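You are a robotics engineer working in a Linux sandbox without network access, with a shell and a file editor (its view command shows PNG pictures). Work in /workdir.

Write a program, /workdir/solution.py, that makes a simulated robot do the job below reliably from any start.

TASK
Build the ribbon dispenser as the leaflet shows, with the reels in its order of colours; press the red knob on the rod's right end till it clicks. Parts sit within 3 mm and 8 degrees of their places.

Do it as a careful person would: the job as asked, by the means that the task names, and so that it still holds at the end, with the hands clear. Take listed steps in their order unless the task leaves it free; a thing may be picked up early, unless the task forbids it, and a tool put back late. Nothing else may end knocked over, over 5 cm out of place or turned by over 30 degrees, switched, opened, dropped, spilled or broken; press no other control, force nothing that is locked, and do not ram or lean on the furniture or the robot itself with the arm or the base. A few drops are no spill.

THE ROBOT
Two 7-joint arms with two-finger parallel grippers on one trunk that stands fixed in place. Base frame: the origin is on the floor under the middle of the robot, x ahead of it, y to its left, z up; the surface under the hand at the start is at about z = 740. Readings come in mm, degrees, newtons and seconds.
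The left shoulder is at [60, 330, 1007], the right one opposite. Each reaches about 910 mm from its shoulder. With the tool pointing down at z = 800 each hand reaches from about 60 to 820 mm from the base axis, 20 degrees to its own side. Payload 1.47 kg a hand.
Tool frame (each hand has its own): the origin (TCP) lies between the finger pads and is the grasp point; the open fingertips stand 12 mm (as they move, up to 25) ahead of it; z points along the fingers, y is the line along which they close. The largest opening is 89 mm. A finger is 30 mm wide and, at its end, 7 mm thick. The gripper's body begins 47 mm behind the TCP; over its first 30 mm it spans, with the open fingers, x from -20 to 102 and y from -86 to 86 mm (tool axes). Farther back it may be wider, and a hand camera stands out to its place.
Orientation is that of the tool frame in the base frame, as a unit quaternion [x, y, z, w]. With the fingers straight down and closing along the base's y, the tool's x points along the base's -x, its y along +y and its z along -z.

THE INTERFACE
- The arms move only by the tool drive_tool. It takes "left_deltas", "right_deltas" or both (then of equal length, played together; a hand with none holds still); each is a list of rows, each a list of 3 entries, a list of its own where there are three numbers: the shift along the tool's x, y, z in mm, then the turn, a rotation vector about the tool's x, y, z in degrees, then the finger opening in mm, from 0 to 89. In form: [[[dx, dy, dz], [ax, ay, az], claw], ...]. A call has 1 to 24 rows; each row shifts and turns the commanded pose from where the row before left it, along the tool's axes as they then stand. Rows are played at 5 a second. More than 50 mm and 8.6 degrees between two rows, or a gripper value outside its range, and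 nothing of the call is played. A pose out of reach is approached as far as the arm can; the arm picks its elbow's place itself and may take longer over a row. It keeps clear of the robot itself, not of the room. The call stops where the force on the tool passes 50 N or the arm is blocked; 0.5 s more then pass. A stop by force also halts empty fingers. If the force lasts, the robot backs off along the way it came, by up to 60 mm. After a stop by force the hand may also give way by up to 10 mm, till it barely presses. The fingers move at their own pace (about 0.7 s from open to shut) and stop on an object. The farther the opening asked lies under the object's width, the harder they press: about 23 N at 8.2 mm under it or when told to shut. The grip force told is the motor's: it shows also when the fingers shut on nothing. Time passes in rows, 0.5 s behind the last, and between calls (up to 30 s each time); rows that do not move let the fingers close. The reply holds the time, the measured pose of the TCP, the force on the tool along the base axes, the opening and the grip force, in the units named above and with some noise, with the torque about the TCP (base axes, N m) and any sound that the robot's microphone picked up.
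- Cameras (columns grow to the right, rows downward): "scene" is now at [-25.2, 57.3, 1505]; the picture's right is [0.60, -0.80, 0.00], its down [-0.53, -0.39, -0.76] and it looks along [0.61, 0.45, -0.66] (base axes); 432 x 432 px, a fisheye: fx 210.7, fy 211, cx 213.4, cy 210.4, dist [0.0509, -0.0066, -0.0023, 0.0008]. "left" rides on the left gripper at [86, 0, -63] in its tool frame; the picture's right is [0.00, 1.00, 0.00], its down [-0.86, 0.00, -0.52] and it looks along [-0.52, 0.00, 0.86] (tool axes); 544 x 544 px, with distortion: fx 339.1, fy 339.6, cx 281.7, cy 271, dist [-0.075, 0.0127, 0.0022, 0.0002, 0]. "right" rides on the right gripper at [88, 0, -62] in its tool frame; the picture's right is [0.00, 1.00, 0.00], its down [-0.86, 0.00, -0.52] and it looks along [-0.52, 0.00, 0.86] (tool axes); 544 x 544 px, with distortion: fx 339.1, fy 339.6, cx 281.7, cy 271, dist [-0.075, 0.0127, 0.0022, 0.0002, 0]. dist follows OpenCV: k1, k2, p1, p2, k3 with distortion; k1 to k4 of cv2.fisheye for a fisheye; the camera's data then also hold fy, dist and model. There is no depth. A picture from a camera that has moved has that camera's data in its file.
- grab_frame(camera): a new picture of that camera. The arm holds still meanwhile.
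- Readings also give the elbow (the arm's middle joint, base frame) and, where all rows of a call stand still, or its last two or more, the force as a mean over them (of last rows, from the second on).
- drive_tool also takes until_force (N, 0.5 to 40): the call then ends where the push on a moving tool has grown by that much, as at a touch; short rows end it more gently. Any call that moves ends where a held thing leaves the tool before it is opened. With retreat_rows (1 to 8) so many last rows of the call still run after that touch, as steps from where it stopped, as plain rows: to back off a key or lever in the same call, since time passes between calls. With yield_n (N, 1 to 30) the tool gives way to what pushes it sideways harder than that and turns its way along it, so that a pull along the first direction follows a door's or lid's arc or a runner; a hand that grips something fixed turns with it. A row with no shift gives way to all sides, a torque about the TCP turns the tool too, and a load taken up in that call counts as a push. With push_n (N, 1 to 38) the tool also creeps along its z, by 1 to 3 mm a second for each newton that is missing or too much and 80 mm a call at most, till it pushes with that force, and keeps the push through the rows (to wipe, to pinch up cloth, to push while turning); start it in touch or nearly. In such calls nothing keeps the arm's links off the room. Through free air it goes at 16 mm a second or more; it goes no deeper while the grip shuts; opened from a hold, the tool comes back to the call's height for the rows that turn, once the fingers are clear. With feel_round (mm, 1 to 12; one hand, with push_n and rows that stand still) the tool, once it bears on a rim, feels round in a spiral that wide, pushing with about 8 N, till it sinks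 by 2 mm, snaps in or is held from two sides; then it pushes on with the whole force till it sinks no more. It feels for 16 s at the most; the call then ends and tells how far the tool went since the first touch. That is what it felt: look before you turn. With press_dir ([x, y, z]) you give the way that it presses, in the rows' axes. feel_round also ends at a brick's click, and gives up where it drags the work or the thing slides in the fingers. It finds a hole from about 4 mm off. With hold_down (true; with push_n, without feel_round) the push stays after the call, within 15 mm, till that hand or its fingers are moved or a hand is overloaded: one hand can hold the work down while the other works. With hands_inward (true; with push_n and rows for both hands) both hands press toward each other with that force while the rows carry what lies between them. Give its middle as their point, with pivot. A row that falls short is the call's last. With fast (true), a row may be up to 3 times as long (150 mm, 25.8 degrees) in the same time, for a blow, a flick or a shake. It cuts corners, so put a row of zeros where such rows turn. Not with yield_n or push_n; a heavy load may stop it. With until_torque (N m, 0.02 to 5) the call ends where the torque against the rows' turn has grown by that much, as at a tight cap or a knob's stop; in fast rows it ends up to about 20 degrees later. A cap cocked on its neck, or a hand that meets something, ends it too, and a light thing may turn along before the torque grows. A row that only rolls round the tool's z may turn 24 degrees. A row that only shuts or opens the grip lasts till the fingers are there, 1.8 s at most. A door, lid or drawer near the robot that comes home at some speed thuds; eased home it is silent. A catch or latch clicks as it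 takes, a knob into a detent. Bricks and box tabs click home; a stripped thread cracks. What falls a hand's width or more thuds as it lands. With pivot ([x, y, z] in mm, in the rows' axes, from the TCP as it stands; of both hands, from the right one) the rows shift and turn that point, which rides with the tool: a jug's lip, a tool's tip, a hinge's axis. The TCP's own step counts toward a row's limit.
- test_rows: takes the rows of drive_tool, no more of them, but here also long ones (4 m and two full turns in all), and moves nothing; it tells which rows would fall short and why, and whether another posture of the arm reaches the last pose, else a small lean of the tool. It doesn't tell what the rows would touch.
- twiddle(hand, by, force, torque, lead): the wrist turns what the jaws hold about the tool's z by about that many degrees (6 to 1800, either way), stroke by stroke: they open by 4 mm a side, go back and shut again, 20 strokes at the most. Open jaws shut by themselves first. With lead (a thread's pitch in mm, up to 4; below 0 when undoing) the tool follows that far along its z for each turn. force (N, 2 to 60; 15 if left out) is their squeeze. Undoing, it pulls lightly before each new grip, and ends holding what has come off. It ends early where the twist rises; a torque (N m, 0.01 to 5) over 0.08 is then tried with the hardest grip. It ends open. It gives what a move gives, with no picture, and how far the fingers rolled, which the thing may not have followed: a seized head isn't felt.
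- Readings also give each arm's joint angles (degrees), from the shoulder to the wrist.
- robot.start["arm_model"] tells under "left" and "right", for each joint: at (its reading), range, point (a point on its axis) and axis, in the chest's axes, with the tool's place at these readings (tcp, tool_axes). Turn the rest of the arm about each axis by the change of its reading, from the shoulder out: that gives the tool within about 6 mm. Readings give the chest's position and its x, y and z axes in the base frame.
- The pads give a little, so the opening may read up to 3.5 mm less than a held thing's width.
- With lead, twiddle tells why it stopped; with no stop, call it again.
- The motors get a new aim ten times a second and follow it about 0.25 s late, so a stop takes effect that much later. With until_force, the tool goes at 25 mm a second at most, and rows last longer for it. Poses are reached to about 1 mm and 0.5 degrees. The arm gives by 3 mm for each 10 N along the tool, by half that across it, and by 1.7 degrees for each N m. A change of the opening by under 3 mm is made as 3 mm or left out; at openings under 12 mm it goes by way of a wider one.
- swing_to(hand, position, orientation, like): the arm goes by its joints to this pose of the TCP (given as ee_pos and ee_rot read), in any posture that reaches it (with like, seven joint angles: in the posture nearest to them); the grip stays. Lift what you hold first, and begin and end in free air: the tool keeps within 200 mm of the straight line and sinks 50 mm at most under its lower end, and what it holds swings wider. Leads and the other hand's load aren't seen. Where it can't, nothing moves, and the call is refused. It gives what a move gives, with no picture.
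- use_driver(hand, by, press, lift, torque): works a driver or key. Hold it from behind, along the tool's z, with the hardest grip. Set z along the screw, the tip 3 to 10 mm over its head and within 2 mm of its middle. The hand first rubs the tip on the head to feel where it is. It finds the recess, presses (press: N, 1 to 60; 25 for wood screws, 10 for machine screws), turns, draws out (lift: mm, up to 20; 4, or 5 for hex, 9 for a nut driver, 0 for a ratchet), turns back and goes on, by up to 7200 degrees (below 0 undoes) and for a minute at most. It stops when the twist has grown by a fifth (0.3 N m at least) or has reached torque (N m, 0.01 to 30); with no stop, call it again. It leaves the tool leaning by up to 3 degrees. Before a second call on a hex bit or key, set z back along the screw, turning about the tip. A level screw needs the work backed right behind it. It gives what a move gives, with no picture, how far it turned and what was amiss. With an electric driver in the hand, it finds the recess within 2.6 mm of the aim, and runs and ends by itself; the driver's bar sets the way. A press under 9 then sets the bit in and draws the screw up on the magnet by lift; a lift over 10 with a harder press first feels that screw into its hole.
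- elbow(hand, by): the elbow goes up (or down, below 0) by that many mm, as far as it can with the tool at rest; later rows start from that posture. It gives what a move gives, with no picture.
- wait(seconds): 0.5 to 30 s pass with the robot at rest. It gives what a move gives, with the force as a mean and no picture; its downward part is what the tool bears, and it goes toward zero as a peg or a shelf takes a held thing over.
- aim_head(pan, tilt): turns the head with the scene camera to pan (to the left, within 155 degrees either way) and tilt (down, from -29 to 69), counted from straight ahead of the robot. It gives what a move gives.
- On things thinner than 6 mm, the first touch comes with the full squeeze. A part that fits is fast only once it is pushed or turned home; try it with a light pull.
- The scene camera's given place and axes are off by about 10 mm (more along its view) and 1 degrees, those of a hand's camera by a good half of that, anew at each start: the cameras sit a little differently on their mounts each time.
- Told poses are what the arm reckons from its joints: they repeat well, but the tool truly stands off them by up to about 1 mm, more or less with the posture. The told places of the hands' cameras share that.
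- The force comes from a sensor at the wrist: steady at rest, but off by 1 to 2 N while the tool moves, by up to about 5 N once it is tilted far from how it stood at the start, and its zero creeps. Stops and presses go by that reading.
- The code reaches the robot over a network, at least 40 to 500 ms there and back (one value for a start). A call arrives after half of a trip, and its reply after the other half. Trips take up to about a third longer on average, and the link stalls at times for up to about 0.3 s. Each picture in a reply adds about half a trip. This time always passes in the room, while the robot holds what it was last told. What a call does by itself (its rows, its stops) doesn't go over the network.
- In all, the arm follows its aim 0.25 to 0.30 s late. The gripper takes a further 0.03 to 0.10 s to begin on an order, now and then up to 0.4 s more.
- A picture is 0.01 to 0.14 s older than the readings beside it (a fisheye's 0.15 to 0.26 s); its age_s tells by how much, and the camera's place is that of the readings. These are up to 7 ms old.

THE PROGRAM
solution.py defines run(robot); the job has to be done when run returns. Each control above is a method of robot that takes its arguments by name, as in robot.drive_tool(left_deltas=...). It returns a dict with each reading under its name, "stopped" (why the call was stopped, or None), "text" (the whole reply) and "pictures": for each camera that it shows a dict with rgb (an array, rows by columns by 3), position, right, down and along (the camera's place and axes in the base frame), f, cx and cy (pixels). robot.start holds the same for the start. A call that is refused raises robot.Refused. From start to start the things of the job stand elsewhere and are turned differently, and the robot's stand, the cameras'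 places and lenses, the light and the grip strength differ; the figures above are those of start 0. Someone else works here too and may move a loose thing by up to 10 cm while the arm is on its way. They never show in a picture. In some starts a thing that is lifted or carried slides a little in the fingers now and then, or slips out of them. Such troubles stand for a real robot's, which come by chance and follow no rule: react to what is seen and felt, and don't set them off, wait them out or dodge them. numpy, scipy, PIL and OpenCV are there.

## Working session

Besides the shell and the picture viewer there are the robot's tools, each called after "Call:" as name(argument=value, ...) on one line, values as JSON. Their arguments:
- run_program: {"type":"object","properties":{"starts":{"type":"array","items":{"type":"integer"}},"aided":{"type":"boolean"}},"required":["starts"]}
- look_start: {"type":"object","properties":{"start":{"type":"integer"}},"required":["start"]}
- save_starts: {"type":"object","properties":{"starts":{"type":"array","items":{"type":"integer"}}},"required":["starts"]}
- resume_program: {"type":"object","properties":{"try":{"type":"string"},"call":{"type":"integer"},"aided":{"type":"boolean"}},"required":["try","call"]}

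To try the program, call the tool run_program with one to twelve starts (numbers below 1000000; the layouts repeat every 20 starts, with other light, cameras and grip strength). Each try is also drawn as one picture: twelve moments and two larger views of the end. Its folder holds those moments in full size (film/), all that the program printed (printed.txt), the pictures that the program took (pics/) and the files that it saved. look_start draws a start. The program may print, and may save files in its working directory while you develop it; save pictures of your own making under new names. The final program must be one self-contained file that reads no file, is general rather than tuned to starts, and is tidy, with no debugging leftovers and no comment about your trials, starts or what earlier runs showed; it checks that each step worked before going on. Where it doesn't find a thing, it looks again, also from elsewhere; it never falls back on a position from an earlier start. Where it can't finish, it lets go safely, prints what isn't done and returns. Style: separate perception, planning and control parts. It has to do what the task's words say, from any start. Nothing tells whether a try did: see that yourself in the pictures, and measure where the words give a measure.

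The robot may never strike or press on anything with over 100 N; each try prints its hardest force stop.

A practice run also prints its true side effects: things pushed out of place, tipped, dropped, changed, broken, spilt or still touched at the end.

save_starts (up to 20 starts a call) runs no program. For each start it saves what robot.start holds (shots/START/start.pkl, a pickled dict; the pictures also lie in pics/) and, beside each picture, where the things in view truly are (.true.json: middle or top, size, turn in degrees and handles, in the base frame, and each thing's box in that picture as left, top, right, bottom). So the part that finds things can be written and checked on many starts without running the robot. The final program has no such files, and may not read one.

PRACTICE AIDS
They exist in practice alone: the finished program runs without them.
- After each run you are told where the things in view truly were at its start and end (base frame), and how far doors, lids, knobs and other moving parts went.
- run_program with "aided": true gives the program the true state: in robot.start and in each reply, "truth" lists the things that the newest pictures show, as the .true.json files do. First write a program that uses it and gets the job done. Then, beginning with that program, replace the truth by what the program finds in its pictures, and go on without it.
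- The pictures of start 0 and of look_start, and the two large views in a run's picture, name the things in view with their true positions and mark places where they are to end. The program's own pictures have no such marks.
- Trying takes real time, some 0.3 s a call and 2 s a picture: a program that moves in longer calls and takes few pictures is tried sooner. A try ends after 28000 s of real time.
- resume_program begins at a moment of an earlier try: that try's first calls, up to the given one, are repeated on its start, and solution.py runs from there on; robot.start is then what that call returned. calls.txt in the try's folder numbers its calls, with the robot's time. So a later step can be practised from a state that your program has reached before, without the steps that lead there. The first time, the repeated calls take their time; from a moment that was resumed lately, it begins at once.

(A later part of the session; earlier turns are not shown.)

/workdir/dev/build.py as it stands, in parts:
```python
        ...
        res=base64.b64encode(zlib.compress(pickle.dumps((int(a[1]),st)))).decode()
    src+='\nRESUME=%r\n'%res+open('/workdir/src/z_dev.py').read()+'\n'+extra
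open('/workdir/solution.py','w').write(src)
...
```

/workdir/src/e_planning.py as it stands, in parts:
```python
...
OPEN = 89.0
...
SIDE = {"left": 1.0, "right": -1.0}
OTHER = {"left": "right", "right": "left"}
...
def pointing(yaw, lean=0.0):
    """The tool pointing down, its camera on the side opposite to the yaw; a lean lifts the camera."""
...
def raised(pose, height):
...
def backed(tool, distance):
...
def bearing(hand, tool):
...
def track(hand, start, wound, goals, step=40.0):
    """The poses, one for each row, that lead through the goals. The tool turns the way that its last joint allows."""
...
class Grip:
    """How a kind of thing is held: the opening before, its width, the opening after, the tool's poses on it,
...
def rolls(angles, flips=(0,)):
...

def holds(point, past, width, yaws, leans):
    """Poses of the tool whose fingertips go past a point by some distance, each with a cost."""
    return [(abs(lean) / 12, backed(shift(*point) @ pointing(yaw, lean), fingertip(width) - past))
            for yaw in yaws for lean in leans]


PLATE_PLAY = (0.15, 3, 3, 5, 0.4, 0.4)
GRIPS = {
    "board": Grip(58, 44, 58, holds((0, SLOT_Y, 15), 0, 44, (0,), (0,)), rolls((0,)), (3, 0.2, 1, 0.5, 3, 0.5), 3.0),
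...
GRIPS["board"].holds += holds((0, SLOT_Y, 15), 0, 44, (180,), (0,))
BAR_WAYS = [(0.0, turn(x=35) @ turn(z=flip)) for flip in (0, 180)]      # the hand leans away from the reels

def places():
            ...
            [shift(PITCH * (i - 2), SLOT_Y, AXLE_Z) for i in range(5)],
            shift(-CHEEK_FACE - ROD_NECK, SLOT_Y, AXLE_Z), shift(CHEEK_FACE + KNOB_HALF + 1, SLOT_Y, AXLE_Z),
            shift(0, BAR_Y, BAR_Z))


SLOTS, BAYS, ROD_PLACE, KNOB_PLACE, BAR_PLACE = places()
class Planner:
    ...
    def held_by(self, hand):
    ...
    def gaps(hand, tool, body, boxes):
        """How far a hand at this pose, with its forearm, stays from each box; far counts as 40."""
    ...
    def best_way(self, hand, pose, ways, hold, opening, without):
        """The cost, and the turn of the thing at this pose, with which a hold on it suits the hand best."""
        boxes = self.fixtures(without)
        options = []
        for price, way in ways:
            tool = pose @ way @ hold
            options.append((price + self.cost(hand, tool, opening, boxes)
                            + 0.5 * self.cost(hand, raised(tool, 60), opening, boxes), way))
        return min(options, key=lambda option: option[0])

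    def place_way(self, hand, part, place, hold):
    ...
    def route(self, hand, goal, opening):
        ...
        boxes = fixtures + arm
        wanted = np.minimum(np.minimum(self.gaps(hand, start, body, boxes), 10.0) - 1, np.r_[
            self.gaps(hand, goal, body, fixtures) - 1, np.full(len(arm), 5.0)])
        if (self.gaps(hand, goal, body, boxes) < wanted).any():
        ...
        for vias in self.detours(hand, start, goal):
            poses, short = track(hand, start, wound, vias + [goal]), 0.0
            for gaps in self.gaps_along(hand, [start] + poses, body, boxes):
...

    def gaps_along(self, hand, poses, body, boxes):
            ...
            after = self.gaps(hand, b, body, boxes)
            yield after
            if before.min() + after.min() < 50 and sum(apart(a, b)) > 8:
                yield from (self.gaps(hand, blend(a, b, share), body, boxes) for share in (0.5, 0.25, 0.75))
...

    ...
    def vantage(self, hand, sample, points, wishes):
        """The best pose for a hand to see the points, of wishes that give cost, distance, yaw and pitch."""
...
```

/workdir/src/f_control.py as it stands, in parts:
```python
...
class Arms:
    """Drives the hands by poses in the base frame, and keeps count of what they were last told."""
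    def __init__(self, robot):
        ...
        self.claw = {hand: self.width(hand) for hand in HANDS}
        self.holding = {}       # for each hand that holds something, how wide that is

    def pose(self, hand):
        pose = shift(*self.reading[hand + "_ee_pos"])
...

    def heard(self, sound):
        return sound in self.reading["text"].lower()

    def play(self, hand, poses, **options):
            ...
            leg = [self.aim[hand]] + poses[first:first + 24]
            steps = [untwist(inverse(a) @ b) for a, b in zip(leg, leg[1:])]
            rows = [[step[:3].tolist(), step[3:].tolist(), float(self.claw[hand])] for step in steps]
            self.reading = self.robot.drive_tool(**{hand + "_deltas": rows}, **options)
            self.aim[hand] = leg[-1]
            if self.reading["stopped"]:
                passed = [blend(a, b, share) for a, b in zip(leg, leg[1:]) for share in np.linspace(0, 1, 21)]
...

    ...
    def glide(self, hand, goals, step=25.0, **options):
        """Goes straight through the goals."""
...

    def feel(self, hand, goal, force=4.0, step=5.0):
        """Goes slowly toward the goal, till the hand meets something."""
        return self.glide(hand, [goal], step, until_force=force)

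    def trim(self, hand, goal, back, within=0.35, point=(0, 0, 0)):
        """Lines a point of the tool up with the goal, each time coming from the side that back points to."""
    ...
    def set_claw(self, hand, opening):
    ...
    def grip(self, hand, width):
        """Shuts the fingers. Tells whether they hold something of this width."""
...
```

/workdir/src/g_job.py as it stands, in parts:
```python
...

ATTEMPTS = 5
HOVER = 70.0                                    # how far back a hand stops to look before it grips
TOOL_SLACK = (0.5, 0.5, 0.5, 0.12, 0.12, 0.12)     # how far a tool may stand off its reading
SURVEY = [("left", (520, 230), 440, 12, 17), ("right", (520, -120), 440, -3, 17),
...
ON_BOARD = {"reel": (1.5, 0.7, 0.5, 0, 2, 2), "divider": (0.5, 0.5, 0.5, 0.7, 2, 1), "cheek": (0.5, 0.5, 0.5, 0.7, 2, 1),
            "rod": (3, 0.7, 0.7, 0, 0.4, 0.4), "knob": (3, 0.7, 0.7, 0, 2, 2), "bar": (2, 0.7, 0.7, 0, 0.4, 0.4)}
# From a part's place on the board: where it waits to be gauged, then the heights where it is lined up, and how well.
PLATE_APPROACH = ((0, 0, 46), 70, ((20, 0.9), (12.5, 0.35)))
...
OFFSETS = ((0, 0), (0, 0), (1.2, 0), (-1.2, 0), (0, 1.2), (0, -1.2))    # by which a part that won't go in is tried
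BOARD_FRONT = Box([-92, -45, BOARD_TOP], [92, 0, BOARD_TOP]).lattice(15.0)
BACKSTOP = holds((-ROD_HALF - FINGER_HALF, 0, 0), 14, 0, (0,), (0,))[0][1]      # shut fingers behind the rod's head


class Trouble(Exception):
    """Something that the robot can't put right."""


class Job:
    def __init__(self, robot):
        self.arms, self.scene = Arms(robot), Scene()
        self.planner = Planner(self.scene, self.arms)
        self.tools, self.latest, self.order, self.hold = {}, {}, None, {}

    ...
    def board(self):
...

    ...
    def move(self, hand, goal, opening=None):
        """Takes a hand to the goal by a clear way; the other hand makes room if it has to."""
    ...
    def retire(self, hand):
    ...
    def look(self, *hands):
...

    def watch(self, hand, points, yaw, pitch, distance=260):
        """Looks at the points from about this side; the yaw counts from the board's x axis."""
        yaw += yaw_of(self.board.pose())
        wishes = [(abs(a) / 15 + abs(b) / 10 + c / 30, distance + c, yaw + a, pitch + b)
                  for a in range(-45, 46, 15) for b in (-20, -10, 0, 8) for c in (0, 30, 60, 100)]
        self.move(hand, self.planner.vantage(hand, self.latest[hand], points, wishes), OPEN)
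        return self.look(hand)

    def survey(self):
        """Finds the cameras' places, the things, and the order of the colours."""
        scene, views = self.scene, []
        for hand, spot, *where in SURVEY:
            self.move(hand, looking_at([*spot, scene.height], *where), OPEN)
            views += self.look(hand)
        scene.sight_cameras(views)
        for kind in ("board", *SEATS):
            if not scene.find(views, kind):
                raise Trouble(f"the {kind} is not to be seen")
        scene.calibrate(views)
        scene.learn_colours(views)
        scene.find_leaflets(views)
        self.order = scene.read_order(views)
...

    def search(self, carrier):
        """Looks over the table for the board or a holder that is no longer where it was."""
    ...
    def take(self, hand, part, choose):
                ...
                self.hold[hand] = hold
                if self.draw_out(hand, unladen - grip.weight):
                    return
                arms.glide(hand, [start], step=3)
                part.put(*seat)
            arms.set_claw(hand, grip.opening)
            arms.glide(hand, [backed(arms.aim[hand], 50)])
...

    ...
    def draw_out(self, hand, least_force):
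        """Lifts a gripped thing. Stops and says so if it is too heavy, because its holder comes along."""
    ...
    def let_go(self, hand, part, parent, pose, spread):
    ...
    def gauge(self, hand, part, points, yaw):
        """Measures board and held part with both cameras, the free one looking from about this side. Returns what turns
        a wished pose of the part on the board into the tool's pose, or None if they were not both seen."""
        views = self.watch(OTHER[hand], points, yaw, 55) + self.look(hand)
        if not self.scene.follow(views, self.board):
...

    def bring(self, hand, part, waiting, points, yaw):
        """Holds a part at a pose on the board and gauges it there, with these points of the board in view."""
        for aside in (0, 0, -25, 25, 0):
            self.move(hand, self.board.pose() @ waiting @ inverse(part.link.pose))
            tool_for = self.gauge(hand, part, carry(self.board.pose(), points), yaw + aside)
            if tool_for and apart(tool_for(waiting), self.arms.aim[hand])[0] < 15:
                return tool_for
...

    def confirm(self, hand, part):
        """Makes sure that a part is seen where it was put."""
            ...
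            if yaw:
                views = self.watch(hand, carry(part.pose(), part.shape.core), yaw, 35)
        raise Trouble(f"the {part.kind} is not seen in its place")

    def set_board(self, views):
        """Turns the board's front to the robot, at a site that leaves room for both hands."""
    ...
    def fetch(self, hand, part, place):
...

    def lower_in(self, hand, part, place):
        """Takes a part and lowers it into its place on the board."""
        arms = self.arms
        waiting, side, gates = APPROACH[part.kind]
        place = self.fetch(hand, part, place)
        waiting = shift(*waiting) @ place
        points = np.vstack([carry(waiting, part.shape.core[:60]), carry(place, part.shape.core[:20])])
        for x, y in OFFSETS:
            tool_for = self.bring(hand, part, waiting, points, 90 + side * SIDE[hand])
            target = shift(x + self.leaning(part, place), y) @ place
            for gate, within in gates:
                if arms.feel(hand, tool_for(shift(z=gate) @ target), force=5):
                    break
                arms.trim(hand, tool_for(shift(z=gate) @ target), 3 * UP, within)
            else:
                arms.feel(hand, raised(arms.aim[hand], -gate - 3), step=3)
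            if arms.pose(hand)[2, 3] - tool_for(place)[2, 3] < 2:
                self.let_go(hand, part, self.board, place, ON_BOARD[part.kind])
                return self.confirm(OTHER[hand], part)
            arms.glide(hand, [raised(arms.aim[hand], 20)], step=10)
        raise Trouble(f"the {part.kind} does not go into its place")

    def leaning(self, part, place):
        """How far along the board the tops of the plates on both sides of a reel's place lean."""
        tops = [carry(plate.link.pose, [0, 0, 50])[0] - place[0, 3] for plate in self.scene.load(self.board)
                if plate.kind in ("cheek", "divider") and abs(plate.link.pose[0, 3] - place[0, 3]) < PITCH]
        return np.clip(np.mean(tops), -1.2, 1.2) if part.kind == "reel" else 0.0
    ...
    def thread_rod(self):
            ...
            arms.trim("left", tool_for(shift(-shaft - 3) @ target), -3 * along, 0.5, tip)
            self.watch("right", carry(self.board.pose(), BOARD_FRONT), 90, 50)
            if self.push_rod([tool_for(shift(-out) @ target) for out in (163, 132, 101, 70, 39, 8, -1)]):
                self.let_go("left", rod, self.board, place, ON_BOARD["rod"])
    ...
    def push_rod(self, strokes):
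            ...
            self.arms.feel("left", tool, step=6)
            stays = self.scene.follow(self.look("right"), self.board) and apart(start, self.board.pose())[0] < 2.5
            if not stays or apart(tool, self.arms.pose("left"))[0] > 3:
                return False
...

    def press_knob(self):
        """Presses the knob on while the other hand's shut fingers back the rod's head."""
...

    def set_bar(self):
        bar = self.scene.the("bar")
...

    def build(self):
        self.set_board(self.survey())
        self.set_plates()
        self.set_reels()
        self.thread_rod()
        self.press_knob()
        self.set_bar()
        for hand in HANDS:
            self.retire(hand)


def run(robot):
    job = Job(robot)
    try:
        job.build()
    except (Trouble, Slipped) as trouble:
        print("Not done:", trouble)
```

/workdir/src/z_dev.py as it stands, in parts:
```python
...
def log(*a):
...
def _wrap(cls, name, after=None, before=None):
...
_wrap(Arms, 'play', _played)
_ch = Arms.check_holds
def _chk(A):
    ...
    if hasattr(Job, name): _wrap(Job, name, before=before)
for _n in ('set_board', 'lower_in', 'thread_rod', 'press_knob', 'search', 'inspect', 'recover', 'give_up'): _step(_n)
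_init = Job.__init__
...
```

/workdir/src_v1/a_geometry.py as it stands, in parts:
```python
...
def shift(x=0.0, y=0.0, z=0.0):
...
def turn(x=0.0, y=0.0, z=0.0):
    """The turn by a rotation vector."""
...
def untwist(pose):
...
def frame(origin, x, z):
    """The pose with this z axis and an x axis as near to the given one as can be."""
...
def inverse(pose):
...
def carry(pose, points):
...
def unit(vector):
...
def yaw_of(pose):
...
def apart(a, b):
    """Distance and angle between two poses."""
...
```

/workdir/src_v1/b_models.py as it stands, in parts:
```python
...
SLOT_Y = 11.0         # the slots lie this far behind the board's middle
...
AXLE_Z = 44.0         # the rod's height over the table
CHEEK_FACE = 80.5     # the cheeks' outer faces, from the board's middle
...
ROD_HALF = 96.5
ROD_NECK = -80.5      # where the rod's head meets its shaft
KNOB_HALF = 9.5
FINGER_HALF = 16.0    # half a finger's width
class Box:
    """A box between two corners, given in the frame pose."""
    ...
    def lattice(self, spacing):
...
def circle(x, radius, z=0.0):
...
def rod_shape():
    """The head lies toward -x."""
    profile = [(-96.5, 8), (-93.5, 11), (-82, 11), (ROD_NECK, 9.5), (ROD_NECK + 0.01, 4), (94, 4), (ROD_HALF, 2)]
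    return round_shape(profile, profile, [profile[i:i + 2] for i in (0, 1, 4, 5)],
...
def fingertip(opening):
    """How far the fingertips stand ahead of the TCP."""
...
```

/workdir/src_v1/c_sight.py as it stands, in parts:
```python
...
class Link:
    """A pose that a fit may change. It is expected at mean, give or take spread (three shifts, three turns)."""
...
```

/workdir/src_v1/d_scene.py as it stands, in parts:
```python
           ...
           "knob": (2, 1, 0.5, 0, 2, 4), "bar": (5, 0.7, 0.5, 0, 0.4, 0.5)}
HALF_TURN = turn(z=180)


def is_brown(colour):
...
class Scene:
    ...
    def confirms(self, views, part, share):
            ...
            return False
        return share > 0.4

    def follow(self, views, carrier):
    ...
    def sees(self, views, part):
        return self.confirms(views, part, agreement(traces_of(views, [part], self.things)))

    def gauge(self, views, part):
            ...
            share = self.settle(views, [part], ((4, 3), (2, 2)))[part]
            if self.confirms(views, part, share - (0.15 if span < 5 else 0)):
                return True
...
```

```bash
cd /workdir; cp -r src src_v2; python3 - <<'EOF'
import re
def sub(f,a,b,n=1):
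    s=open(f).read(); assert s.count(a)>=1,(f,a); open(f,'w').write(s.replace(a,b) if n==0 else s.replace(a,b,n))
B='src/b_models.py'; D='src/d_scene.py'; E='src/e_planning.py'; F='src/f_control.py'; G='src/g_job.py'
sub(B,'ROD_NECK = -80.5 ','ROD_NECK = -79.5 ')
sub(B,'(-82, 11), (ROD_NECK, 9.5)','(-81, 11), (ROD_NECK, 9.5)')
# scene
sub(D,'HALF_TURN = turn(z=180)\n','HALF_TURN = turn(z=180)\nLEAST_AGREEMENT = {"board": 0.4, "cheek": 0.33, "divider": 0.33, "reel": 0.25, "rod": 0.18, "knob": 0.2, "bar": 0.25}\n')
sub(D,'        return share > 0.4\n','        return share > LEAST_AGREEMENT[part.kind]\n')
sub(D,'''        return self.confirms(views, part, agreement(traces_of(views, [part], self.things)))
''','''        """Fits a part closely. Tells whether it is there."""
        before = part.link.pose
        if self.confirms(views, part, self.settle(views, [part], ((5, 4, 3), (2, 2)))[part]):
            return True
        part.link.pose = before
        return False
''')
sub(D,'share - (0.15 if span < 5 else 0)','share - (0.2 if span < 5 else 0)')
# planning
sub(E,'''def holds(point, past, width, yaws, leans):
    """Poses of the tool whose fingertips go past a point by some distance, each with a cost."""
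    return [(abs(lean) / 12, backed(shift(*point) @ pointing(yaw, lean), fingertip(width) - past))
            for yaw in yaws for lean in leans]
''','''def holds(point, pasts, width, yaws, leans):
    """Poses of the tool whose fingertips go past a point by some distance, each with a cost; the deeper the better."""
    return [(abs(lean) / 12 + (max(pasts) - past) / 3,
             backed(shift(*point) @ pointing(yaw, lean), fingertip(width) - past))
            for past in pasts for yaw in yaws for lean in leans]
''')
s=open(E).read(); a=s.index('GRIPS = {'); b=s.index('BAR_WAYS =')
s=s[:a]+'''PLATE_LEANS = (0, 12, 24, -12, -24)
GRIPS = {
    "board": Grip(58, 44, 58, holds((0, SLOT_Y, 15), (0,), 44, (0, 180), (0,)), rolls((0,)),
                  (3, 0.2, 1, 0.5, 3, 0.5), 3.0),
    "cheek": Grip(24, 6, 18, holds((0, 0, 42), (12,), 6, (-90, 90), PLATE_LEANS), rolls((0,)), PLATE_PLAY),
    "divider": Grip(24, 6, 18, holds((0, 0, 42), (12,), 6, (-90,), PLATE_LEANS), rolls((0,), (0, 180)), PLATE_PLAY),
    "reel": Grip(70, 56, 66, holds((0, 0, 0), (17, 11, 7), 56, (0,), (0, 10, 20, -10)), rolls((0, 10, -10), (0, 180)),
                 (3, 0.2, 3, 0, 5, 0.7), 1.0),
    "rod": Grip(36, 22, 36, holds((ROD_NECK - 1.5 - FINGER_HALF, 0, 0), (14, 11, 8), 22, (0,), (0,)),
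                rolls((0, 15, -15, 30, -30)), (3, 1.2, 5, 0, 3, 0.7)),
    "knob": Grip(29, 22, 36, holds((1.5 + FINGER_HALF - KNOB_HALF, 0, 0), (9, 6), 22, (180,), (0,)),
                 rolls((0, 7, -7, 15, -15)), (3, 0.2, 3, 0, 5, 1)),
    "bar": Grip(22, 8, 13, holds((0, 0, 0), (4.5,), 8, (0,), (0,)), rolls((0, 15, -15), (0, 180)),
                (3, 0.2, 3, 0, 3, 0.5)),
}
'''+s[b:]
open(E,'w').write(s)
sub(E,'shift(-CHEEK_FACE - ROD_NECK, SLOT_Y, AXLE_Z)','shift(-CHEEK_FACE - 1 - ROD_NECK, SLOT_Y, AXLE_Z)')
sub(E,'''        options = []
        for price, hold in grip.holds:
            cost, way = self.best_way(hand, part.pose(), grip.ways, hold, grip.opening, [part])
            options.append((price + cost + self.place_way(hand, part, place, hold)[0], way, hold))
        return min(options, key=lambda option: option[0])
''','''        best = (np.inf, None, None)
        for price, hold in sorted(grip.holds, key=lambda option: option[0]):
            if price < best[0]:
                cost, way = self.best_way(hand, part.pose(), grip.ways, hold, grip.opening, [part])
                cost += price + self.place_way(hand, part, place, hold)[0]
                best = min(best, (cost, way, hold), key=lambda option: option[0])
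        return best
''')
sub(E,'''        wanted = np.minimum(np.minimum(self.gaps(hand, start, body, boxes), 10.0) - 1, np.r_[
''','''        room, step = (24.0, 25.0) if held else (13.0, 40.0)
        wanted = np.minimum(np.minimum(self.gaps(hand, start, body, boxes), room) - 1, np.r_[
''')
sub(E,'track(hand, start, wound, vias + [goal]), 0.0','track(hand, start, wound, vias + [goal], step), 0.0')
sub(E,'''            yield after
            if before.min() + after.min() < 50''','''            yield after
            if before.min() + after.min() < 60''')
# control
sub(F,'''        self.holding = {}       # for each hand that holds something, how wide that is
''','''        self.holding = {}       # for each hand that holds something, how wide that is
        self.snaps = 0          # how many snaps and clicks have been heard
''')
sub(F,'''    def heard(self, sound):
        return sound in self.reading["text"].lower()
''','''    def drive(self, legs, **options):
        """One call, in which each hand that is named goes from pose to pose."""
        for hand, leg in legs.items():
            steps = [untwist(inverse(a) @ b) for a, b in zip(leg, leg[1:])]
            options[hand + "_deltas"] = [[step[:3].tolist(), step[3:].tolist(), float(self.claw[hand])] for step in steps]
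            self.aim[hand] = leg[-1]
        self.reading = self.robot.drive_tool(**options)
        heard = [line for line in self.reading["text"].lower().splitlines() if "heard" in line]
        self.snaps += any("snap" in line or "click" in line for line in heard)
        for hand in HANDS:
            if hand not in legs and self.reading["stopped"] and apart(self.aim[hand], self.pose(hand))[0] > 1.2:
                self.aim[hand] = self.pose(hand)
''')
sub(F,'''            steps = [untwist(inverse(a) @ b) for a, b in zip(leg, leg[1:])]
            rows = [[step[:3].tolist(), step[3:].tolist(), float(self.claw[hand])] for step in steps]
            self.reading = self.robot.drive_tool(**{hand + "_deltas": rows}, **options)
            self.aim[hand] = leg[-1]
''','''            self.drive({hand: leg}, **options)
''')
sub(F,'''    def feel(self, hand, goal, force=4.0, step=5.0):
        """Goes slowly toward the goal, till the hand meets something."""
        return self.glide(hand, [goal], step, until_force=force)
''','''    def feel(self, hand, *goals, force=4.0, step=5.0):
        """Goes slowly through the goals, till the hand meets something."""
        return self.glide(hand, goals, step, until_force=force)

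    def squeeze(self):
        """Presses the hands toward each other, ever harder till something snaps, and parts them again."""
        snaps, between = self.snaps, self.pose("left")[:3, 3] - self.pose("right")[:3, 3]
        for force in (10, 15, 20, 25, 30, 36):
            self.drive({hand: [self.aim[hand]] * 7 for hand in HANDS}, push_n=force, hands_inward=True,
                       pivot=(between / 2 @ self.pose("right")[:3, :3]).tolist())
            if self.snaps > snaps:
                break
        spans = np.r_[np.linspace(0, 0.7 * force + 8, 9), 0.7 * force + 8]
        self.drive({hand: [shift(*SIDE[hand] * span * unit(between)) @ self.aim[hand] for span in spans]
                    for hand in HANDS})
        self.aim = {hand: self.pose(hand) for hand in HANDS}
''')
EOF
python3 - <<'EOF'
G='/workdir/src/g_job.py'
def sub(a,b):
    s=open(G).read(); assert a in s,a; open(G,'w').write(s.replace(a,b,1))
def block(a,b,new):
    s=open(G).read(); i=s.index(a); j=s.index(b,i); open(G,'w').write(s[:i]+new+s[j:])
block("# From a part's place","BOARD_FRONT =",'''# From a part's place on the board: where it waits to be gauged, from how far to the side it is watched there, the height
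# from which it is lowered, and the shifts by which it is tried till it goes in.
PLATE_APPROACH = ((0, 0, 46), 70, 12.5, ((0, 0), (0, -0.7), (0, 0.7), (0.6, 0), (-0.6, 0), (0, -1.4), (0, 1.4),
                                         (0.7, 0.7), (-0.7, -0.7), (0.7, -0.7), (-0.7, 0.7)))
APPROACH = {"cheek": PLATE_APPROACH, "divider": PLATE_APPROACH,
            "reel": ((0, 0, 51), 0, 45, ((0, 0), (1.2, 0), (-1.2, 0), (2.4, 0), (-2.4, 0))),
            "bar": ((0, -22, 45), 50, 13, ((0, 0), (0, -0.7), (0, 0.7), (0, -1.4), (0, 1.4)))}
OFFSETS = ((0, 0), (0, 0), (1.2, 0), (-1.2, 0), (0, 1.2), (0, -1.2))    # by which the rod and the knob are tried
''')
block("BACKSTOP =","class Trouble",'''# Shut fingers behind the rod's head and behind the knob.
BACKSTOP = holds((-ROD_HALF - FINGER_HALF, 0, 0), (14,), 0, (0,), (0,))[0][1]
PUSHER = holds((KNOB_HALF + FINGER_HALF, 0, 0), (14,), 0, (180,), (0,))[0][1]


''')
sub('''class Job:
''','''class Lost(Exception):
    """A part is not where it ought to be."""

    def __init__(self, part):
        super().__init__(f"the {part.kind} is not seen in its place")
        self.part = part


class Job:
''')
block("    def watch(","    def survey(",'''    def watch(self, hand, points, yaw, pitch, distance=260):
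        """Looks at the points, toward about this yaw."""
        wishes = [(abs(a) / 15 + abs(b) / 10 + c / 30, distance + c, yaw + a, pitch + b)
                  for a in range(-45, 46, 15) for b in (-20, -10, 0, 8) for c in (0, 30, 60, 100)]
        self.move(hand, self.planner.vantage(hand, self.latest[hand], points, wishes), OPEN)
        return self.look(hand)

    def watch_board(self, hand, points, yaw, pitch):
        """The same, with the points and the yaw given in the board's frame."""
        return self.watch(hand, carry(self.board.pose(), points), yaw + yaw_of(self.board.pose()), pitch)

    def look_round(self, spot):
        """Looks at a spot on the table from four sides."""
        points, views = spot + Box([-60, -60, 0], [60, 60, 0]).lattice(30.0), []
        for hand in HANDS:
            self.retire(OTHER[hand])
            for side in (130, 60):
                views += self.watch(hand, points, bearing(hand, shift(*spot)) + SIDE[hand] * side, 25, 280)
        return views

''')
sub('''                if self.draw_out(hand, unladen - grip.weight):
                    return
''','''                if self.draw_out(hand, unladen - grip.weight):
                    if part is not self.board:
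                        arms.glide(hand, [raised(arms.aim[hand], 16)], step=8)
                    return
''')
sub("views = self.watch(OTHER[hand], points, yaw, 55) + self.look(hand)","views = self.watch_board(OTHER[hand], points, yaw, 55) + self.look(hand)")
sub('''            self.move(hand, self.board.pose() @ waiting @ inverse(part.link.pose))
            tool_for = self.gauge(hand, part, carry(self.board.pose(), points), yaw + aside)
''','''            tool = self.board.pose() @ waiting @ inverse(part.link.pose)
            if apart(tool, self.arms.aim[hand])[0] > 15:
                self.move(hand, raised(tool, 18))
            self.arms.feel(hand, tool)
            tool_for = self.gauge(hand, part, points, yaw + aside)
''')
sub('''                views = self.watch(hand, carry(part.pose(), part.shape.core), yaw, 35)
        raise Trouble(f"the {part.kind} is not seen in its place")
''','''                views = self.watch_board(hand, carry(part.link.pose, part.shape.core), yaw, 35)
        raise Lost(part)

    def board_stays(self, hand, before):
        """Tells from a new picture whether the board still stands where it did."""
        return self.scene.follow(self.look(hand), self.board) and apart(before, self.board.pose())[0] < 3.5
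''')
block("    def lower_in(","    def leaning(",'''    def lower_in(self, hand, part, place):
        """Takes a part and lowers it into its place on the board."""
        waiting, side, gate, offsets = APPROACH[part.kind]
        place = self.fetch(hand, part, place)
        waiting = shift(*waiting) @ place
        points = np.vstack([carry(waiting, part.shape.core[:60]), carry(place, part.shape.core[:20])])
        for _ in range(ATTEMPTS):
            tool_for, before = self.bring(hand, part, waiting, points, 90 + side * SIDE[hand]), self.board.pose()
            tools = [tool_for(shift(x + self.leaning(part, place), y) @ place) for x, y in offsets]
            self.arms.feel(hand, tool_for(waiting))
            if self.peck(hand, tools, gate) and self.board_stays(OTHER[hand], before):
                self.let_go(hand, part, self.board, place, ON_BOARD[part.kind])
                return self.confirm(OTHER[hand], part)
            self.arms.glide(hand, [raised(self.arms.aim[hand], gate), raised(tool_for(waiting), 20)], step=8)
        raise Trouble(f"the {part.kind} does not go into its place")

    def peck(self, hand, tools, gate):
        """Comes gently down to each of these poses in turn, from the gate's height. Tells whether one was reached."""
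        for tool in tools:
            self.arms.feel(hand, raised(tool, gate), raised(tool, -3), step=3.5)
            short = self.arms.pose(hand)[2, 3] - tool[2, 3]
            if short < 2 or short > gate:
                return short < 2
        return False

''')
sub('''            self.watch("right", carry(self.board.pose(), BOARD_FRONT), 90, 50)
''','''            self.watch_board("right", BOARD_FRONT, 90, 50)
''')
sub("8, -1)]):","8, 0)]):")
sub('''            stays = self.scene.follow(self.look("right"), self.board) and apart(start, self.board.pose())[0] < 2.5
            if not stays or apart''','''            if not self.board_stays("right", start) or apart''')
block("    def press_knob(","    def set_bar(",'''    def set_knob(self):
        """Slides the knob over the rod's tip, while the other hand's shut fingers back the rod's head."""
        arms, rod, knob = self.arms, self.scene.the("rod"), self.scene.the("knob")
        if knob.parent is self.board:
            return
        place = self.fetch("right", knob, KNOB_PLACE)
        waiting = shift(50, 0, 10) @ place
        points = carry(waiting, circle(-KNOB_HALF - 1, 8)[::4])
        for y, z in OFFSETS:
            tool_for = self.bring("right", knob, waiting, points, 30)
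            tip = carry(rod.link.pose, [ROD_HALF, 0, 0])
            target = shift(0, y + tip[1] - place[1, 3], z + tip[2] - place[2, 3]) @ place
            arms.feel("right", tool_for(shift(24) @ target))
            self.close_in("left", ROD_PLACE @ BACKSTOP)
            arms.trim("right", tool_for(shift(18) @ target), 3 * self.board.pose()[:3, 0], 0.6)
            arms.feel("right", tool_for(shift(2.5) @ target), force=6, step=2)
            if apart(tool_for(target), arms.pose("right"))[0] < 6:
                arms.set_claw("right", GRIPS["knob"].release)
                knob.put(self.board, shift(2) @ place, ON_BOARD["knob"])
                arms.glide("right", [tool_for(shift(32) @ place)], step=10)
                return
            arms.glide("right", [tool_for(shift(30) @ target)], step=5)
            self.draw_back("left")
        raise Trouble("the knob does not go on the rod")

    def close_in(self, hand, pose):
        """Brings the shut fingers from outside to a pose at the board's end."""
        tool, outside = (self.board.pose() @ shift(-SIDE[hand] * out) @ pose for out in (0, 12))
        if apart(outside, self.arms.aim[hand])[0] > 25:
            self.move(hand, raised(outside, 45), 0)
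        self.arms.set_claw(hand, 0)
        self.arms.feel(hand, outside, tool, force=6, step=4)

    def draw_back(self, hand):
        outside = shift(*-SIDE[hand] * 10 * self.board.pose()[:3, 0]) @ self.arms.aim[hand]
        self.arms.glide(hand, [outside, raised(outside, 50)], step=12)

    def press_knob(self):
        """Presses the knob home between the shut fingers of both hands, till it clicks."""
        knob = self.scene.the("knob")
        for _ in range(3):
            if self.clicked:
                return
            snaps = self.arms.snaps
            self.close_in("left", ROD_PLACE @ BACKSTOP)
            self.close_in("right", shift(2) @ KNOB_PLACE @ PUSHER)
            self.arms.squeeze()
            self.clicked = self.arms.snaps > snaps
            for hand in HANDS:
                self.draw_back(hand)
            knob.put(self.board, KNOB_PLACE, ON_BOARD["knob"])
            self.watch_board("right", carry(KNOB_PLACE, knob.shape.core), 110, 35)
            self.confirm("right", knob)
        if not self.clicked:
            raise Trouble("the knob does not click")

''')
sub("self.tools, self.latest, self.order, self.hold = {}, {}, None, {}","self.tools, self.latest, self.hold = {}, {}, {}\n        self.order, self.clicked = None, False")
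block("    def build(","def run(",'''    def build(self):
        views = self.survey()
        steps = [lambda: self.set_board(views), self.set_plates, self.set_reels, self.thread_rod, self.set_knob,
                 self.press_knob, self.set_bar]
        for _ in range(MISHAPS):
            try:
                while steps:
                    steps[0]()
                    del steps[0]
                break
            except Slipped as slip:
                self.recover(self.planner.held_by(slip.hand))
            except Lost as loss:
                self.recover(loss.part)
        for hand in HANDS:
            self.retire(hand)

    def recover(self, part):
        spot = part.pose({hand: [Link(self.arms.pose(hand))] for hand in HANDS})[:3, 3]
        if part.in_hand():
            self.arms.glide(part.parent, [raised(self.arms.aim[part.parent], 50)])
        part.put(self.scene.table, shift(*spot[:2]), ON_TABLE)
        if part is self.board:
            return self.search(part)
        self.look_round(np.r_[spot[:2], self.scene.height])
        raise Trouble(f"the {part.kind} fell")


''')
sub("ATTEMPTS = 5\n","ATTEMPTS = 5\nMISHAPS = 12\n")
s=open('/workdir/src/z_dev.py').read().replace("'thread_rod', 'press_knob',","'thread_rod', 'set_knob', 'press_knob',")
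s=s.replace("_ch = Arms.check_holds","""def _driven(A, out, legs, **o):
    if len(legs) > 1: log('  both', o.get('push_n'), *[x for h in HANDS for x in (A.pose(h)[:3, 3].round(1), A.force(h))], A.reading['stopped'], 'snaps', A.snaps)
_wrap(Arms, 'drive', _driven)
_ch = Arms.check_holds""")
open('/workdir/src/z_dev.py','w').write(s)
EOF
cd /workdir; python3 dev/build.py; python3 -m pyflakes solution.py 2>&1 | head; OMP_NUM_THREADS=1 timeout 500 python3 dev/t7.py 3 12
```

```text
python3.13: No module named pyflakes
3 [532. 140.] -179 -> [502. 120.] -90 t 4 2 (0.0, 'l') che 1.0 che 0.0 div 0.5 ree 0.0 ree 0.0 rod 0.0 kno 20.4 bar 12.0 bar 12.0
12 [543.  75.] -79 -> [543.  75.] -79 t 0 3 (0.0, 'l') che 1.0 che 0.0 div 0.0 ree 0.0 ree 0.0 rod 0.0 kno 10.9 bar 11.3 bar 11.3
```

Call:
run_program(starts=[22,25,26,28], aided=true)

```text
start 22: the program ran to its end; ended at 445 s after 228 calls; force stops 0; side effects: ribbon orange is still touched; picture: runs/015_start22/film.png
truly, at the start (base frame, mm): dispenser board middle [480.0, -6.0, 750.0], turned 52.0 degrees; end cheek middle [293.0, -220.0, 771.0], turned -9.0 degrees; reel divider middle [257.0, -200.0, 771.0], turned -9.0 degrees; reel divider middle [332.0, -211.0, 771.0], turned -9.0 degrees; reel divider middle [370.0, -217.0, 771.0], turned -9.0 degrees; reel divider middle [445.0, -228.0, 771.0], turned -9.0 degrees; end cheek middle [405.0, -237.0, 771.0], turned -9.0 degrees; ribbon reel middle [520.0, 202.0, 778.0], turned -10.0 degrees; ribbon reel middle [360.0, 229.0, 778.0], turned 170.0 degrees; ribbon reel middle [573.0, 193.0, 778.0], turned 170.0 degrees; ribbon reel middle [467.0, 211.0, 778.0], turned 170.0 degrees; ribbon reel middle [414.0, 220.0, 778.0], turned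 170.0 degrees; reel rod middle [320.0, 5.0, 764.0], turned -170.0 degrees; guide bar middle [257.0, -9.0, 764.0], turned -170.0 degrees; reel holder middle [467.0, 211.0, 747.0], turned -10.0 degrees; sewing tray middle [432.0, -360.0, 754.0], turned 0.0 degrees
truly, at the end (base frame, mm): dispenser board middle [479.0, -6.0, 750.0], turned -90.0 degrees; end cheek middle [475.0, -83.0, 771.0], turned -90.0 degrees; reel divider middle [489.0, 41.0, 771.0], turned 90.0 degrees; reel divider middle [490.0, 10.0, 771.0], turned 90.0 degrees; reel divider middle [490.0, -22.0, 771.0], turned 90.0 degrees; reel divider middle [490.0, -52.0, 771.0], turned 90.0 degrees; end cheek middle [474.0, 72.0, 771.0], turned -90.0 degrees; ribbon reel middle [489.0, 57.0, 784.0], turned -180.0 degrees; ribbon reel middle [491.0, 25.0, 836.0], turned 0.0 degrees; ribbon reel middle [573.0, 193.0, 778.0], turned 80.0 degrees; ribbon reel middle [467.0, 211.0, 778.0], turned -100.0 degrees; ribbon reel middle [414.0, 220.0, 778.0], turned -100.0 degrees; reel rod middle [320.0, 5.0, 764.0], turned -170.0 degrees; guide bar middle [257.0, -9.0, 764.0], turned -170.0 degrees; rod knob middle [289.0, -4.0, 759.0], turned -170.0 degrees; reel holder middle [467.0, 211.0, 747.0], turned -10.0 degrees
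truly, parts that move: teal mailer lid turns from 90 (shut) to 0 (open) degrees: -0 at the start, -0 to -0 on the way, -0 at the end; teal mailer right inner wall turns from 90 (shut) to 0 (open) degrees: -0 at the start, -0 to -0 on the way, -0 at the end; teal mailer right lid wing turns from 90 (shut) to 0 (open) degrees: 0 at the start, 0 to 0 on the way, 0 at the end
Not done: the right hand can't get to where it is needed
[228 445] end real 846 cpu 63

start 25: the program ran to its end; ended at 541 s after 284 calls; force stops 0; side effects: none; picture: runs/015_start25/film.png
truly, at the start (base frame, mm): dispenser board middle [496.0, 69.0, 750.0], turned 84.0 degrees; end cheek middle [400.0, -172.0, 771.0], turned -6.0 degrees; reel divider middle [364.0, -153.0, 771.0], turned -6.0 degrees; reel divider middle [440.0, -161.0, 771.0], turned -6.0 degrees; reel divider middle [478.0, -166.0, 771.0], turned -6.0 degrees; reel divider middle [553.0, -174.0, 771.0], turned -6.0 degrees; end cheek middle [514.0, -185.0, 771.0], turned -6.0 degrees; ribbon reel middle [508.0, 214.0, 778.0], turned -4.0 degrees; ribbon reel middle [347.0, 226.0, 778.0], turned 176.0 degrees; ribbon reel middle [562.0, 210.0, 778.0], turned 176.0 degrees; ribbon reel middle [455.0, 218.0, 778.0], turned 176.0 degrees; ribbon reel middle [401.0, 222.0, 778.0], turned 176.0 degrees; reel rod middle [381.0, 17.0, 764.0], turned -170.0 degrees; guide bar middle [319.0, 2.0, 764.0], turned -170.0 degrees; rod knob middle [350.0, 8.0, 759.0], turned -169.0 degrees; upright holder middle [459.0, -164.0, 747.0], turned -6.0 degrees
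truly, at the end (base frame, mm): dispenser board middle [494.0, 69.0, 750.0], turned -89.0 degrees; end cheek middle [491.0, -9.0, 771.0], turned -89.0 degrees; reel divider middle [504.0, 115.0, 771.0], turned 91.0 degrees; reel divider middle [504.0, 84.0, 771.0], turned 91.0 degrees; reel divider middle [505.0, 53.0, 771.0], turned 91.0 degrees; reel divider middle [505.0, 22.0, 771.0], turned 91.0 degrees; end cheek middle [488.0, 146.0, 771.0], turned -89.0 degrees; ribbon reel middle [504.0, 131.0, 784.0], turned -179.0 degrees; ribbon reel middle [504.0, 99.0, 784.0], turned 169.0 degrees; ribbon reel middle [505.0, 67.0, 784.0], turned 1.0 degrees; ribbon reel middle [455.0, 218.0, 778.0], turned -95.0 degrees; ribbon reel middle [401.0, 222.0, 778.0], turned 86.0 degrees; reel rod middle [381.0, 17.0, 764.0], turned -170.0 degrees; guide bar middle [319.0, 2.0, 764.0], turned -170.0 degrees; rod knob middle [350.0, 8.0, 759.0], turned -169.0 degrees; reel holder middle [455.0, 218.0, 747.0], turned -5.0 degrees
truly, parts that move: teal mailer right inner wall turns from 90 (shut) to 0 (open) degrees: -0 at the start, -0 to -0 on the way, -0 at the end; teal mailer right outer wall turns from 90 (shut) to 0 (open) degrees: -0 at the start, -0 to -0 on the way, -0 at the end; teal mailer right wall top turns from 90 (shut) to 0 (open) degrees: -0 at the start, -0 to -0 on the way, -0 at the end
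Not done: the reel fell
[284 541] end real 1023 cpu 78

start 26: the program ran to its end; ended at 362 s after 204 calls; force stops 0; side effects: ribbon red is still touched; picture: runs/015_start26/film.png
truly, at the start (base frame, mm): dispenser board middle [645.0, 24.0, 750.0], turned -74.0 degrees; end cheek middle [475.0, -171.0, 771.0], turned -15.0 degrees; reel divider middle [442.0, -147.0, 771.0], turned -15.0 degrees; reel divider middle [515.0, -166.0, 771.0], turned -15.0 degrees; reel divider middle [552.0, -176.0, 771.0], turned -15.0 degrees; reel divider middle [625.0, -196.0, 771.0], turned -15.0 degrees; end cheek middle [585.0, -201.0, 771.0], turned -15.0 degrees; ribbon reel middle [616.0, 226.0, 778.0], turned 0.0 degrees; ribbon reel middle [454.0, 227.0, 778.0], turned 180.0 degrees; ribbon reel middle [670.0, 226.0, 778.0], turned 180.0 degrees; ribbon reel middle [562.0, 226.0, 778.0], turned 180.0 degrees; ribbon reel middle [508.0, 227.0, 778.0], turned 180.0 degrees; reel rod middle [526.0, 56.0, 764.0], turned -172.0 degrees; guide bar middle [463.0, 44.0, 764.0], turned -172.0 degrees; rod knob middle [495.0, 48.0, 759.0], turned -172.0 degrees; reel holder middle [562.0, 226.0, 747.0], turned 0.0 degrees
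truly, at the end (base frame, mm): dispenser board middle [615.0, 25.0, 750.0], turned -82.0 degrees; end cheek middle [622.0, -52.0, 771.0], turned -82.0 degrees; reel divider middle [624.0, 42.0, 771.0], turned 98.0 degrees; reel divider middle [629.0, 11.0, 771.0], turned 98.0 degrees; reel divider middle [633.0, -20.0, 771.0], turned 98.0 degrees; end cheek middle [601.0, 101.0, 771.0], turned -82.0 degrees; ribbon reel middle [618.0, 88.0, 834.0], turned -176.0 degrees; ribbon reel middle [670.0, 225.0, 778.0], turned -90.0 degrees; ribbon reel middle [562.0, 226.0, 778.0], turned 89.0 degrees; ribbon reel middle [508.0, 226.0, 778.0], turned 89.0 degrees; reel rod middle [526.0, 56.0, 764.0], turned -172.0 degrees; guide bar middle [463.0, 44.0, 764.0], turned -172.0 degrees; rod knob middle [495.0, 48.0, 759.0], turned -172.0 degrees; rod holder middle [494.0, 48.0, 752.0], turned -82.0 degrees; reel holder middle [562.0, 226.0, 747.0], turned 0.0 degrees; dispenser leaflet middle [856.0, -30.0, 873.0], turned -92.0 degrees
Not done: the right hand can't get to where it is needed
[204 362] end real 707 cpu 51

start 28: the program ran to its end; ended at 813 s after 400 calls; force stops 0; side effects: none; picture: runs/015_start28/film.png
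truly, at the start (base frame, mm): dispenser board middle [539.0, -49.0, 750.0], turned -99.0 degrees; end cheek middle [440.0, -252.0, 771.0], turned -11.0 degrees; reel divider middle [406.0, -230.0, 771.0], turned -11.0 degrees; reel divider middle [480.0, -245.0, 771.0], turned -11.0 degrees; reel divider middle [518.0, -252.0, 771.0], turned -11.0 degrees; reel divider middle [592.0, -267.0, 771.0], turned -11.0 degrees; end cheek middle [552.0, -275.0, 771.0], turned -11.0 degrees; ribbon reel middle [529.0, 128.0, 778.0], turned -10.0 degrees; ribbon reel middle [369.0, 156.0, 778.0], turned 170.0 degrees; ribbon reel middle [582.0, 119.0, 778.0], turned 170.0 degrees; ribbon reel middle [476.0, 137.0, 778.0], turned 170.0 degrees; ribbon reel middle [423.0, 146.0, 778.0], turned 170.0 degrees; reel rod middle [372.0, -47.0, 764.0], turned 178.0 degrees; guide bar middle [308.0, -48.0, 764.0], turned 178.0 degrees; rod knob middle [340.0, -49.0, 759.0], turned 178.0 degrees; reel holder middle [476.0, 137.0, 747.0], turned -10.0 degrees
truly, at the end (base frame, mm): dispenser board middle [540.0, -44.0, 750.0], turned -99.0 degrees; end cheek middle [524.0, -120.0, 771.0], turned -99.0 degrees; reel divider middle [559.0, 0.0, 771.0], turned 81.0 degrees; end cheek middle [549.0, 33.0, 771.0], turned -99.0 degrees; ribbon reel middle [561.0, 14.0, 784.0], turned 171.0 degrees; ribbon reel middle [556.0, -17.0, 784.0], turned -8.0 degrees; ribbon reel middle [551.0, -47.0, 784.0], turned 171.0 degrees; ribbon reel middle [546.0, -77.0, 784.0], turned 170.0 degrees; ribbon reel middle [541.0, -107.0, 784.0], turned -9.0 degrees; reel rod middle [551.0, -44.0, 784.0], turned 171.0 degrees; guide bar middle [509.0, -39.0, 767.0], turned -9.0 degrees; rod knob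 middle [536.0, -136.0, 784.0], turned 170.0 degrees; teal mailer middle [397.0, 455.0, 741.0], turned -90.0 degrees; bobbin middle [352.0, -520.0, 759.0], turned 90.0 degrees; teal mailer front wall middle [323.0, 455.0, 741.0], turned to 0.0 degrees (shut 90.0, open 0.0); teal mailer right front ear middle [324.0, 360.0, 741.0], turned to -0.0 degrees (shut 90.0, open 0.0)
truly, parts that move: teal mailer back wall turns from 90 (shut) to 0 (open) degrees: -0 at the start, -0 to -0 on the way, -0 at the end; teal mailer right wall top turns from 90 (shut) to 0 (open) degrees: -0 at the start, -0 to -0 on the way, -0 at the end; teal mailer right inner wall turns from 90 (shut) to 0 (open) degrees: -0 at the start, -0 to -0 on the way, -0 at the end; teal mailer right lid wing turns from 90 (shut) to 0 (open) degrees: 0 at the start, 0 to 0 on the way, 0 at the end; teal mailer front wall turns from 90 (shut) to 0 (open) degrees: 0 at the start, 0 to 0 on the way, 0 at the end; teal mailer right front ear turns from 90 (shut) to 0 (open) degrees: -0 at the start, -0 to -0 on the way, -0 at the end
[400 813] end real 1504 cpu 93
```

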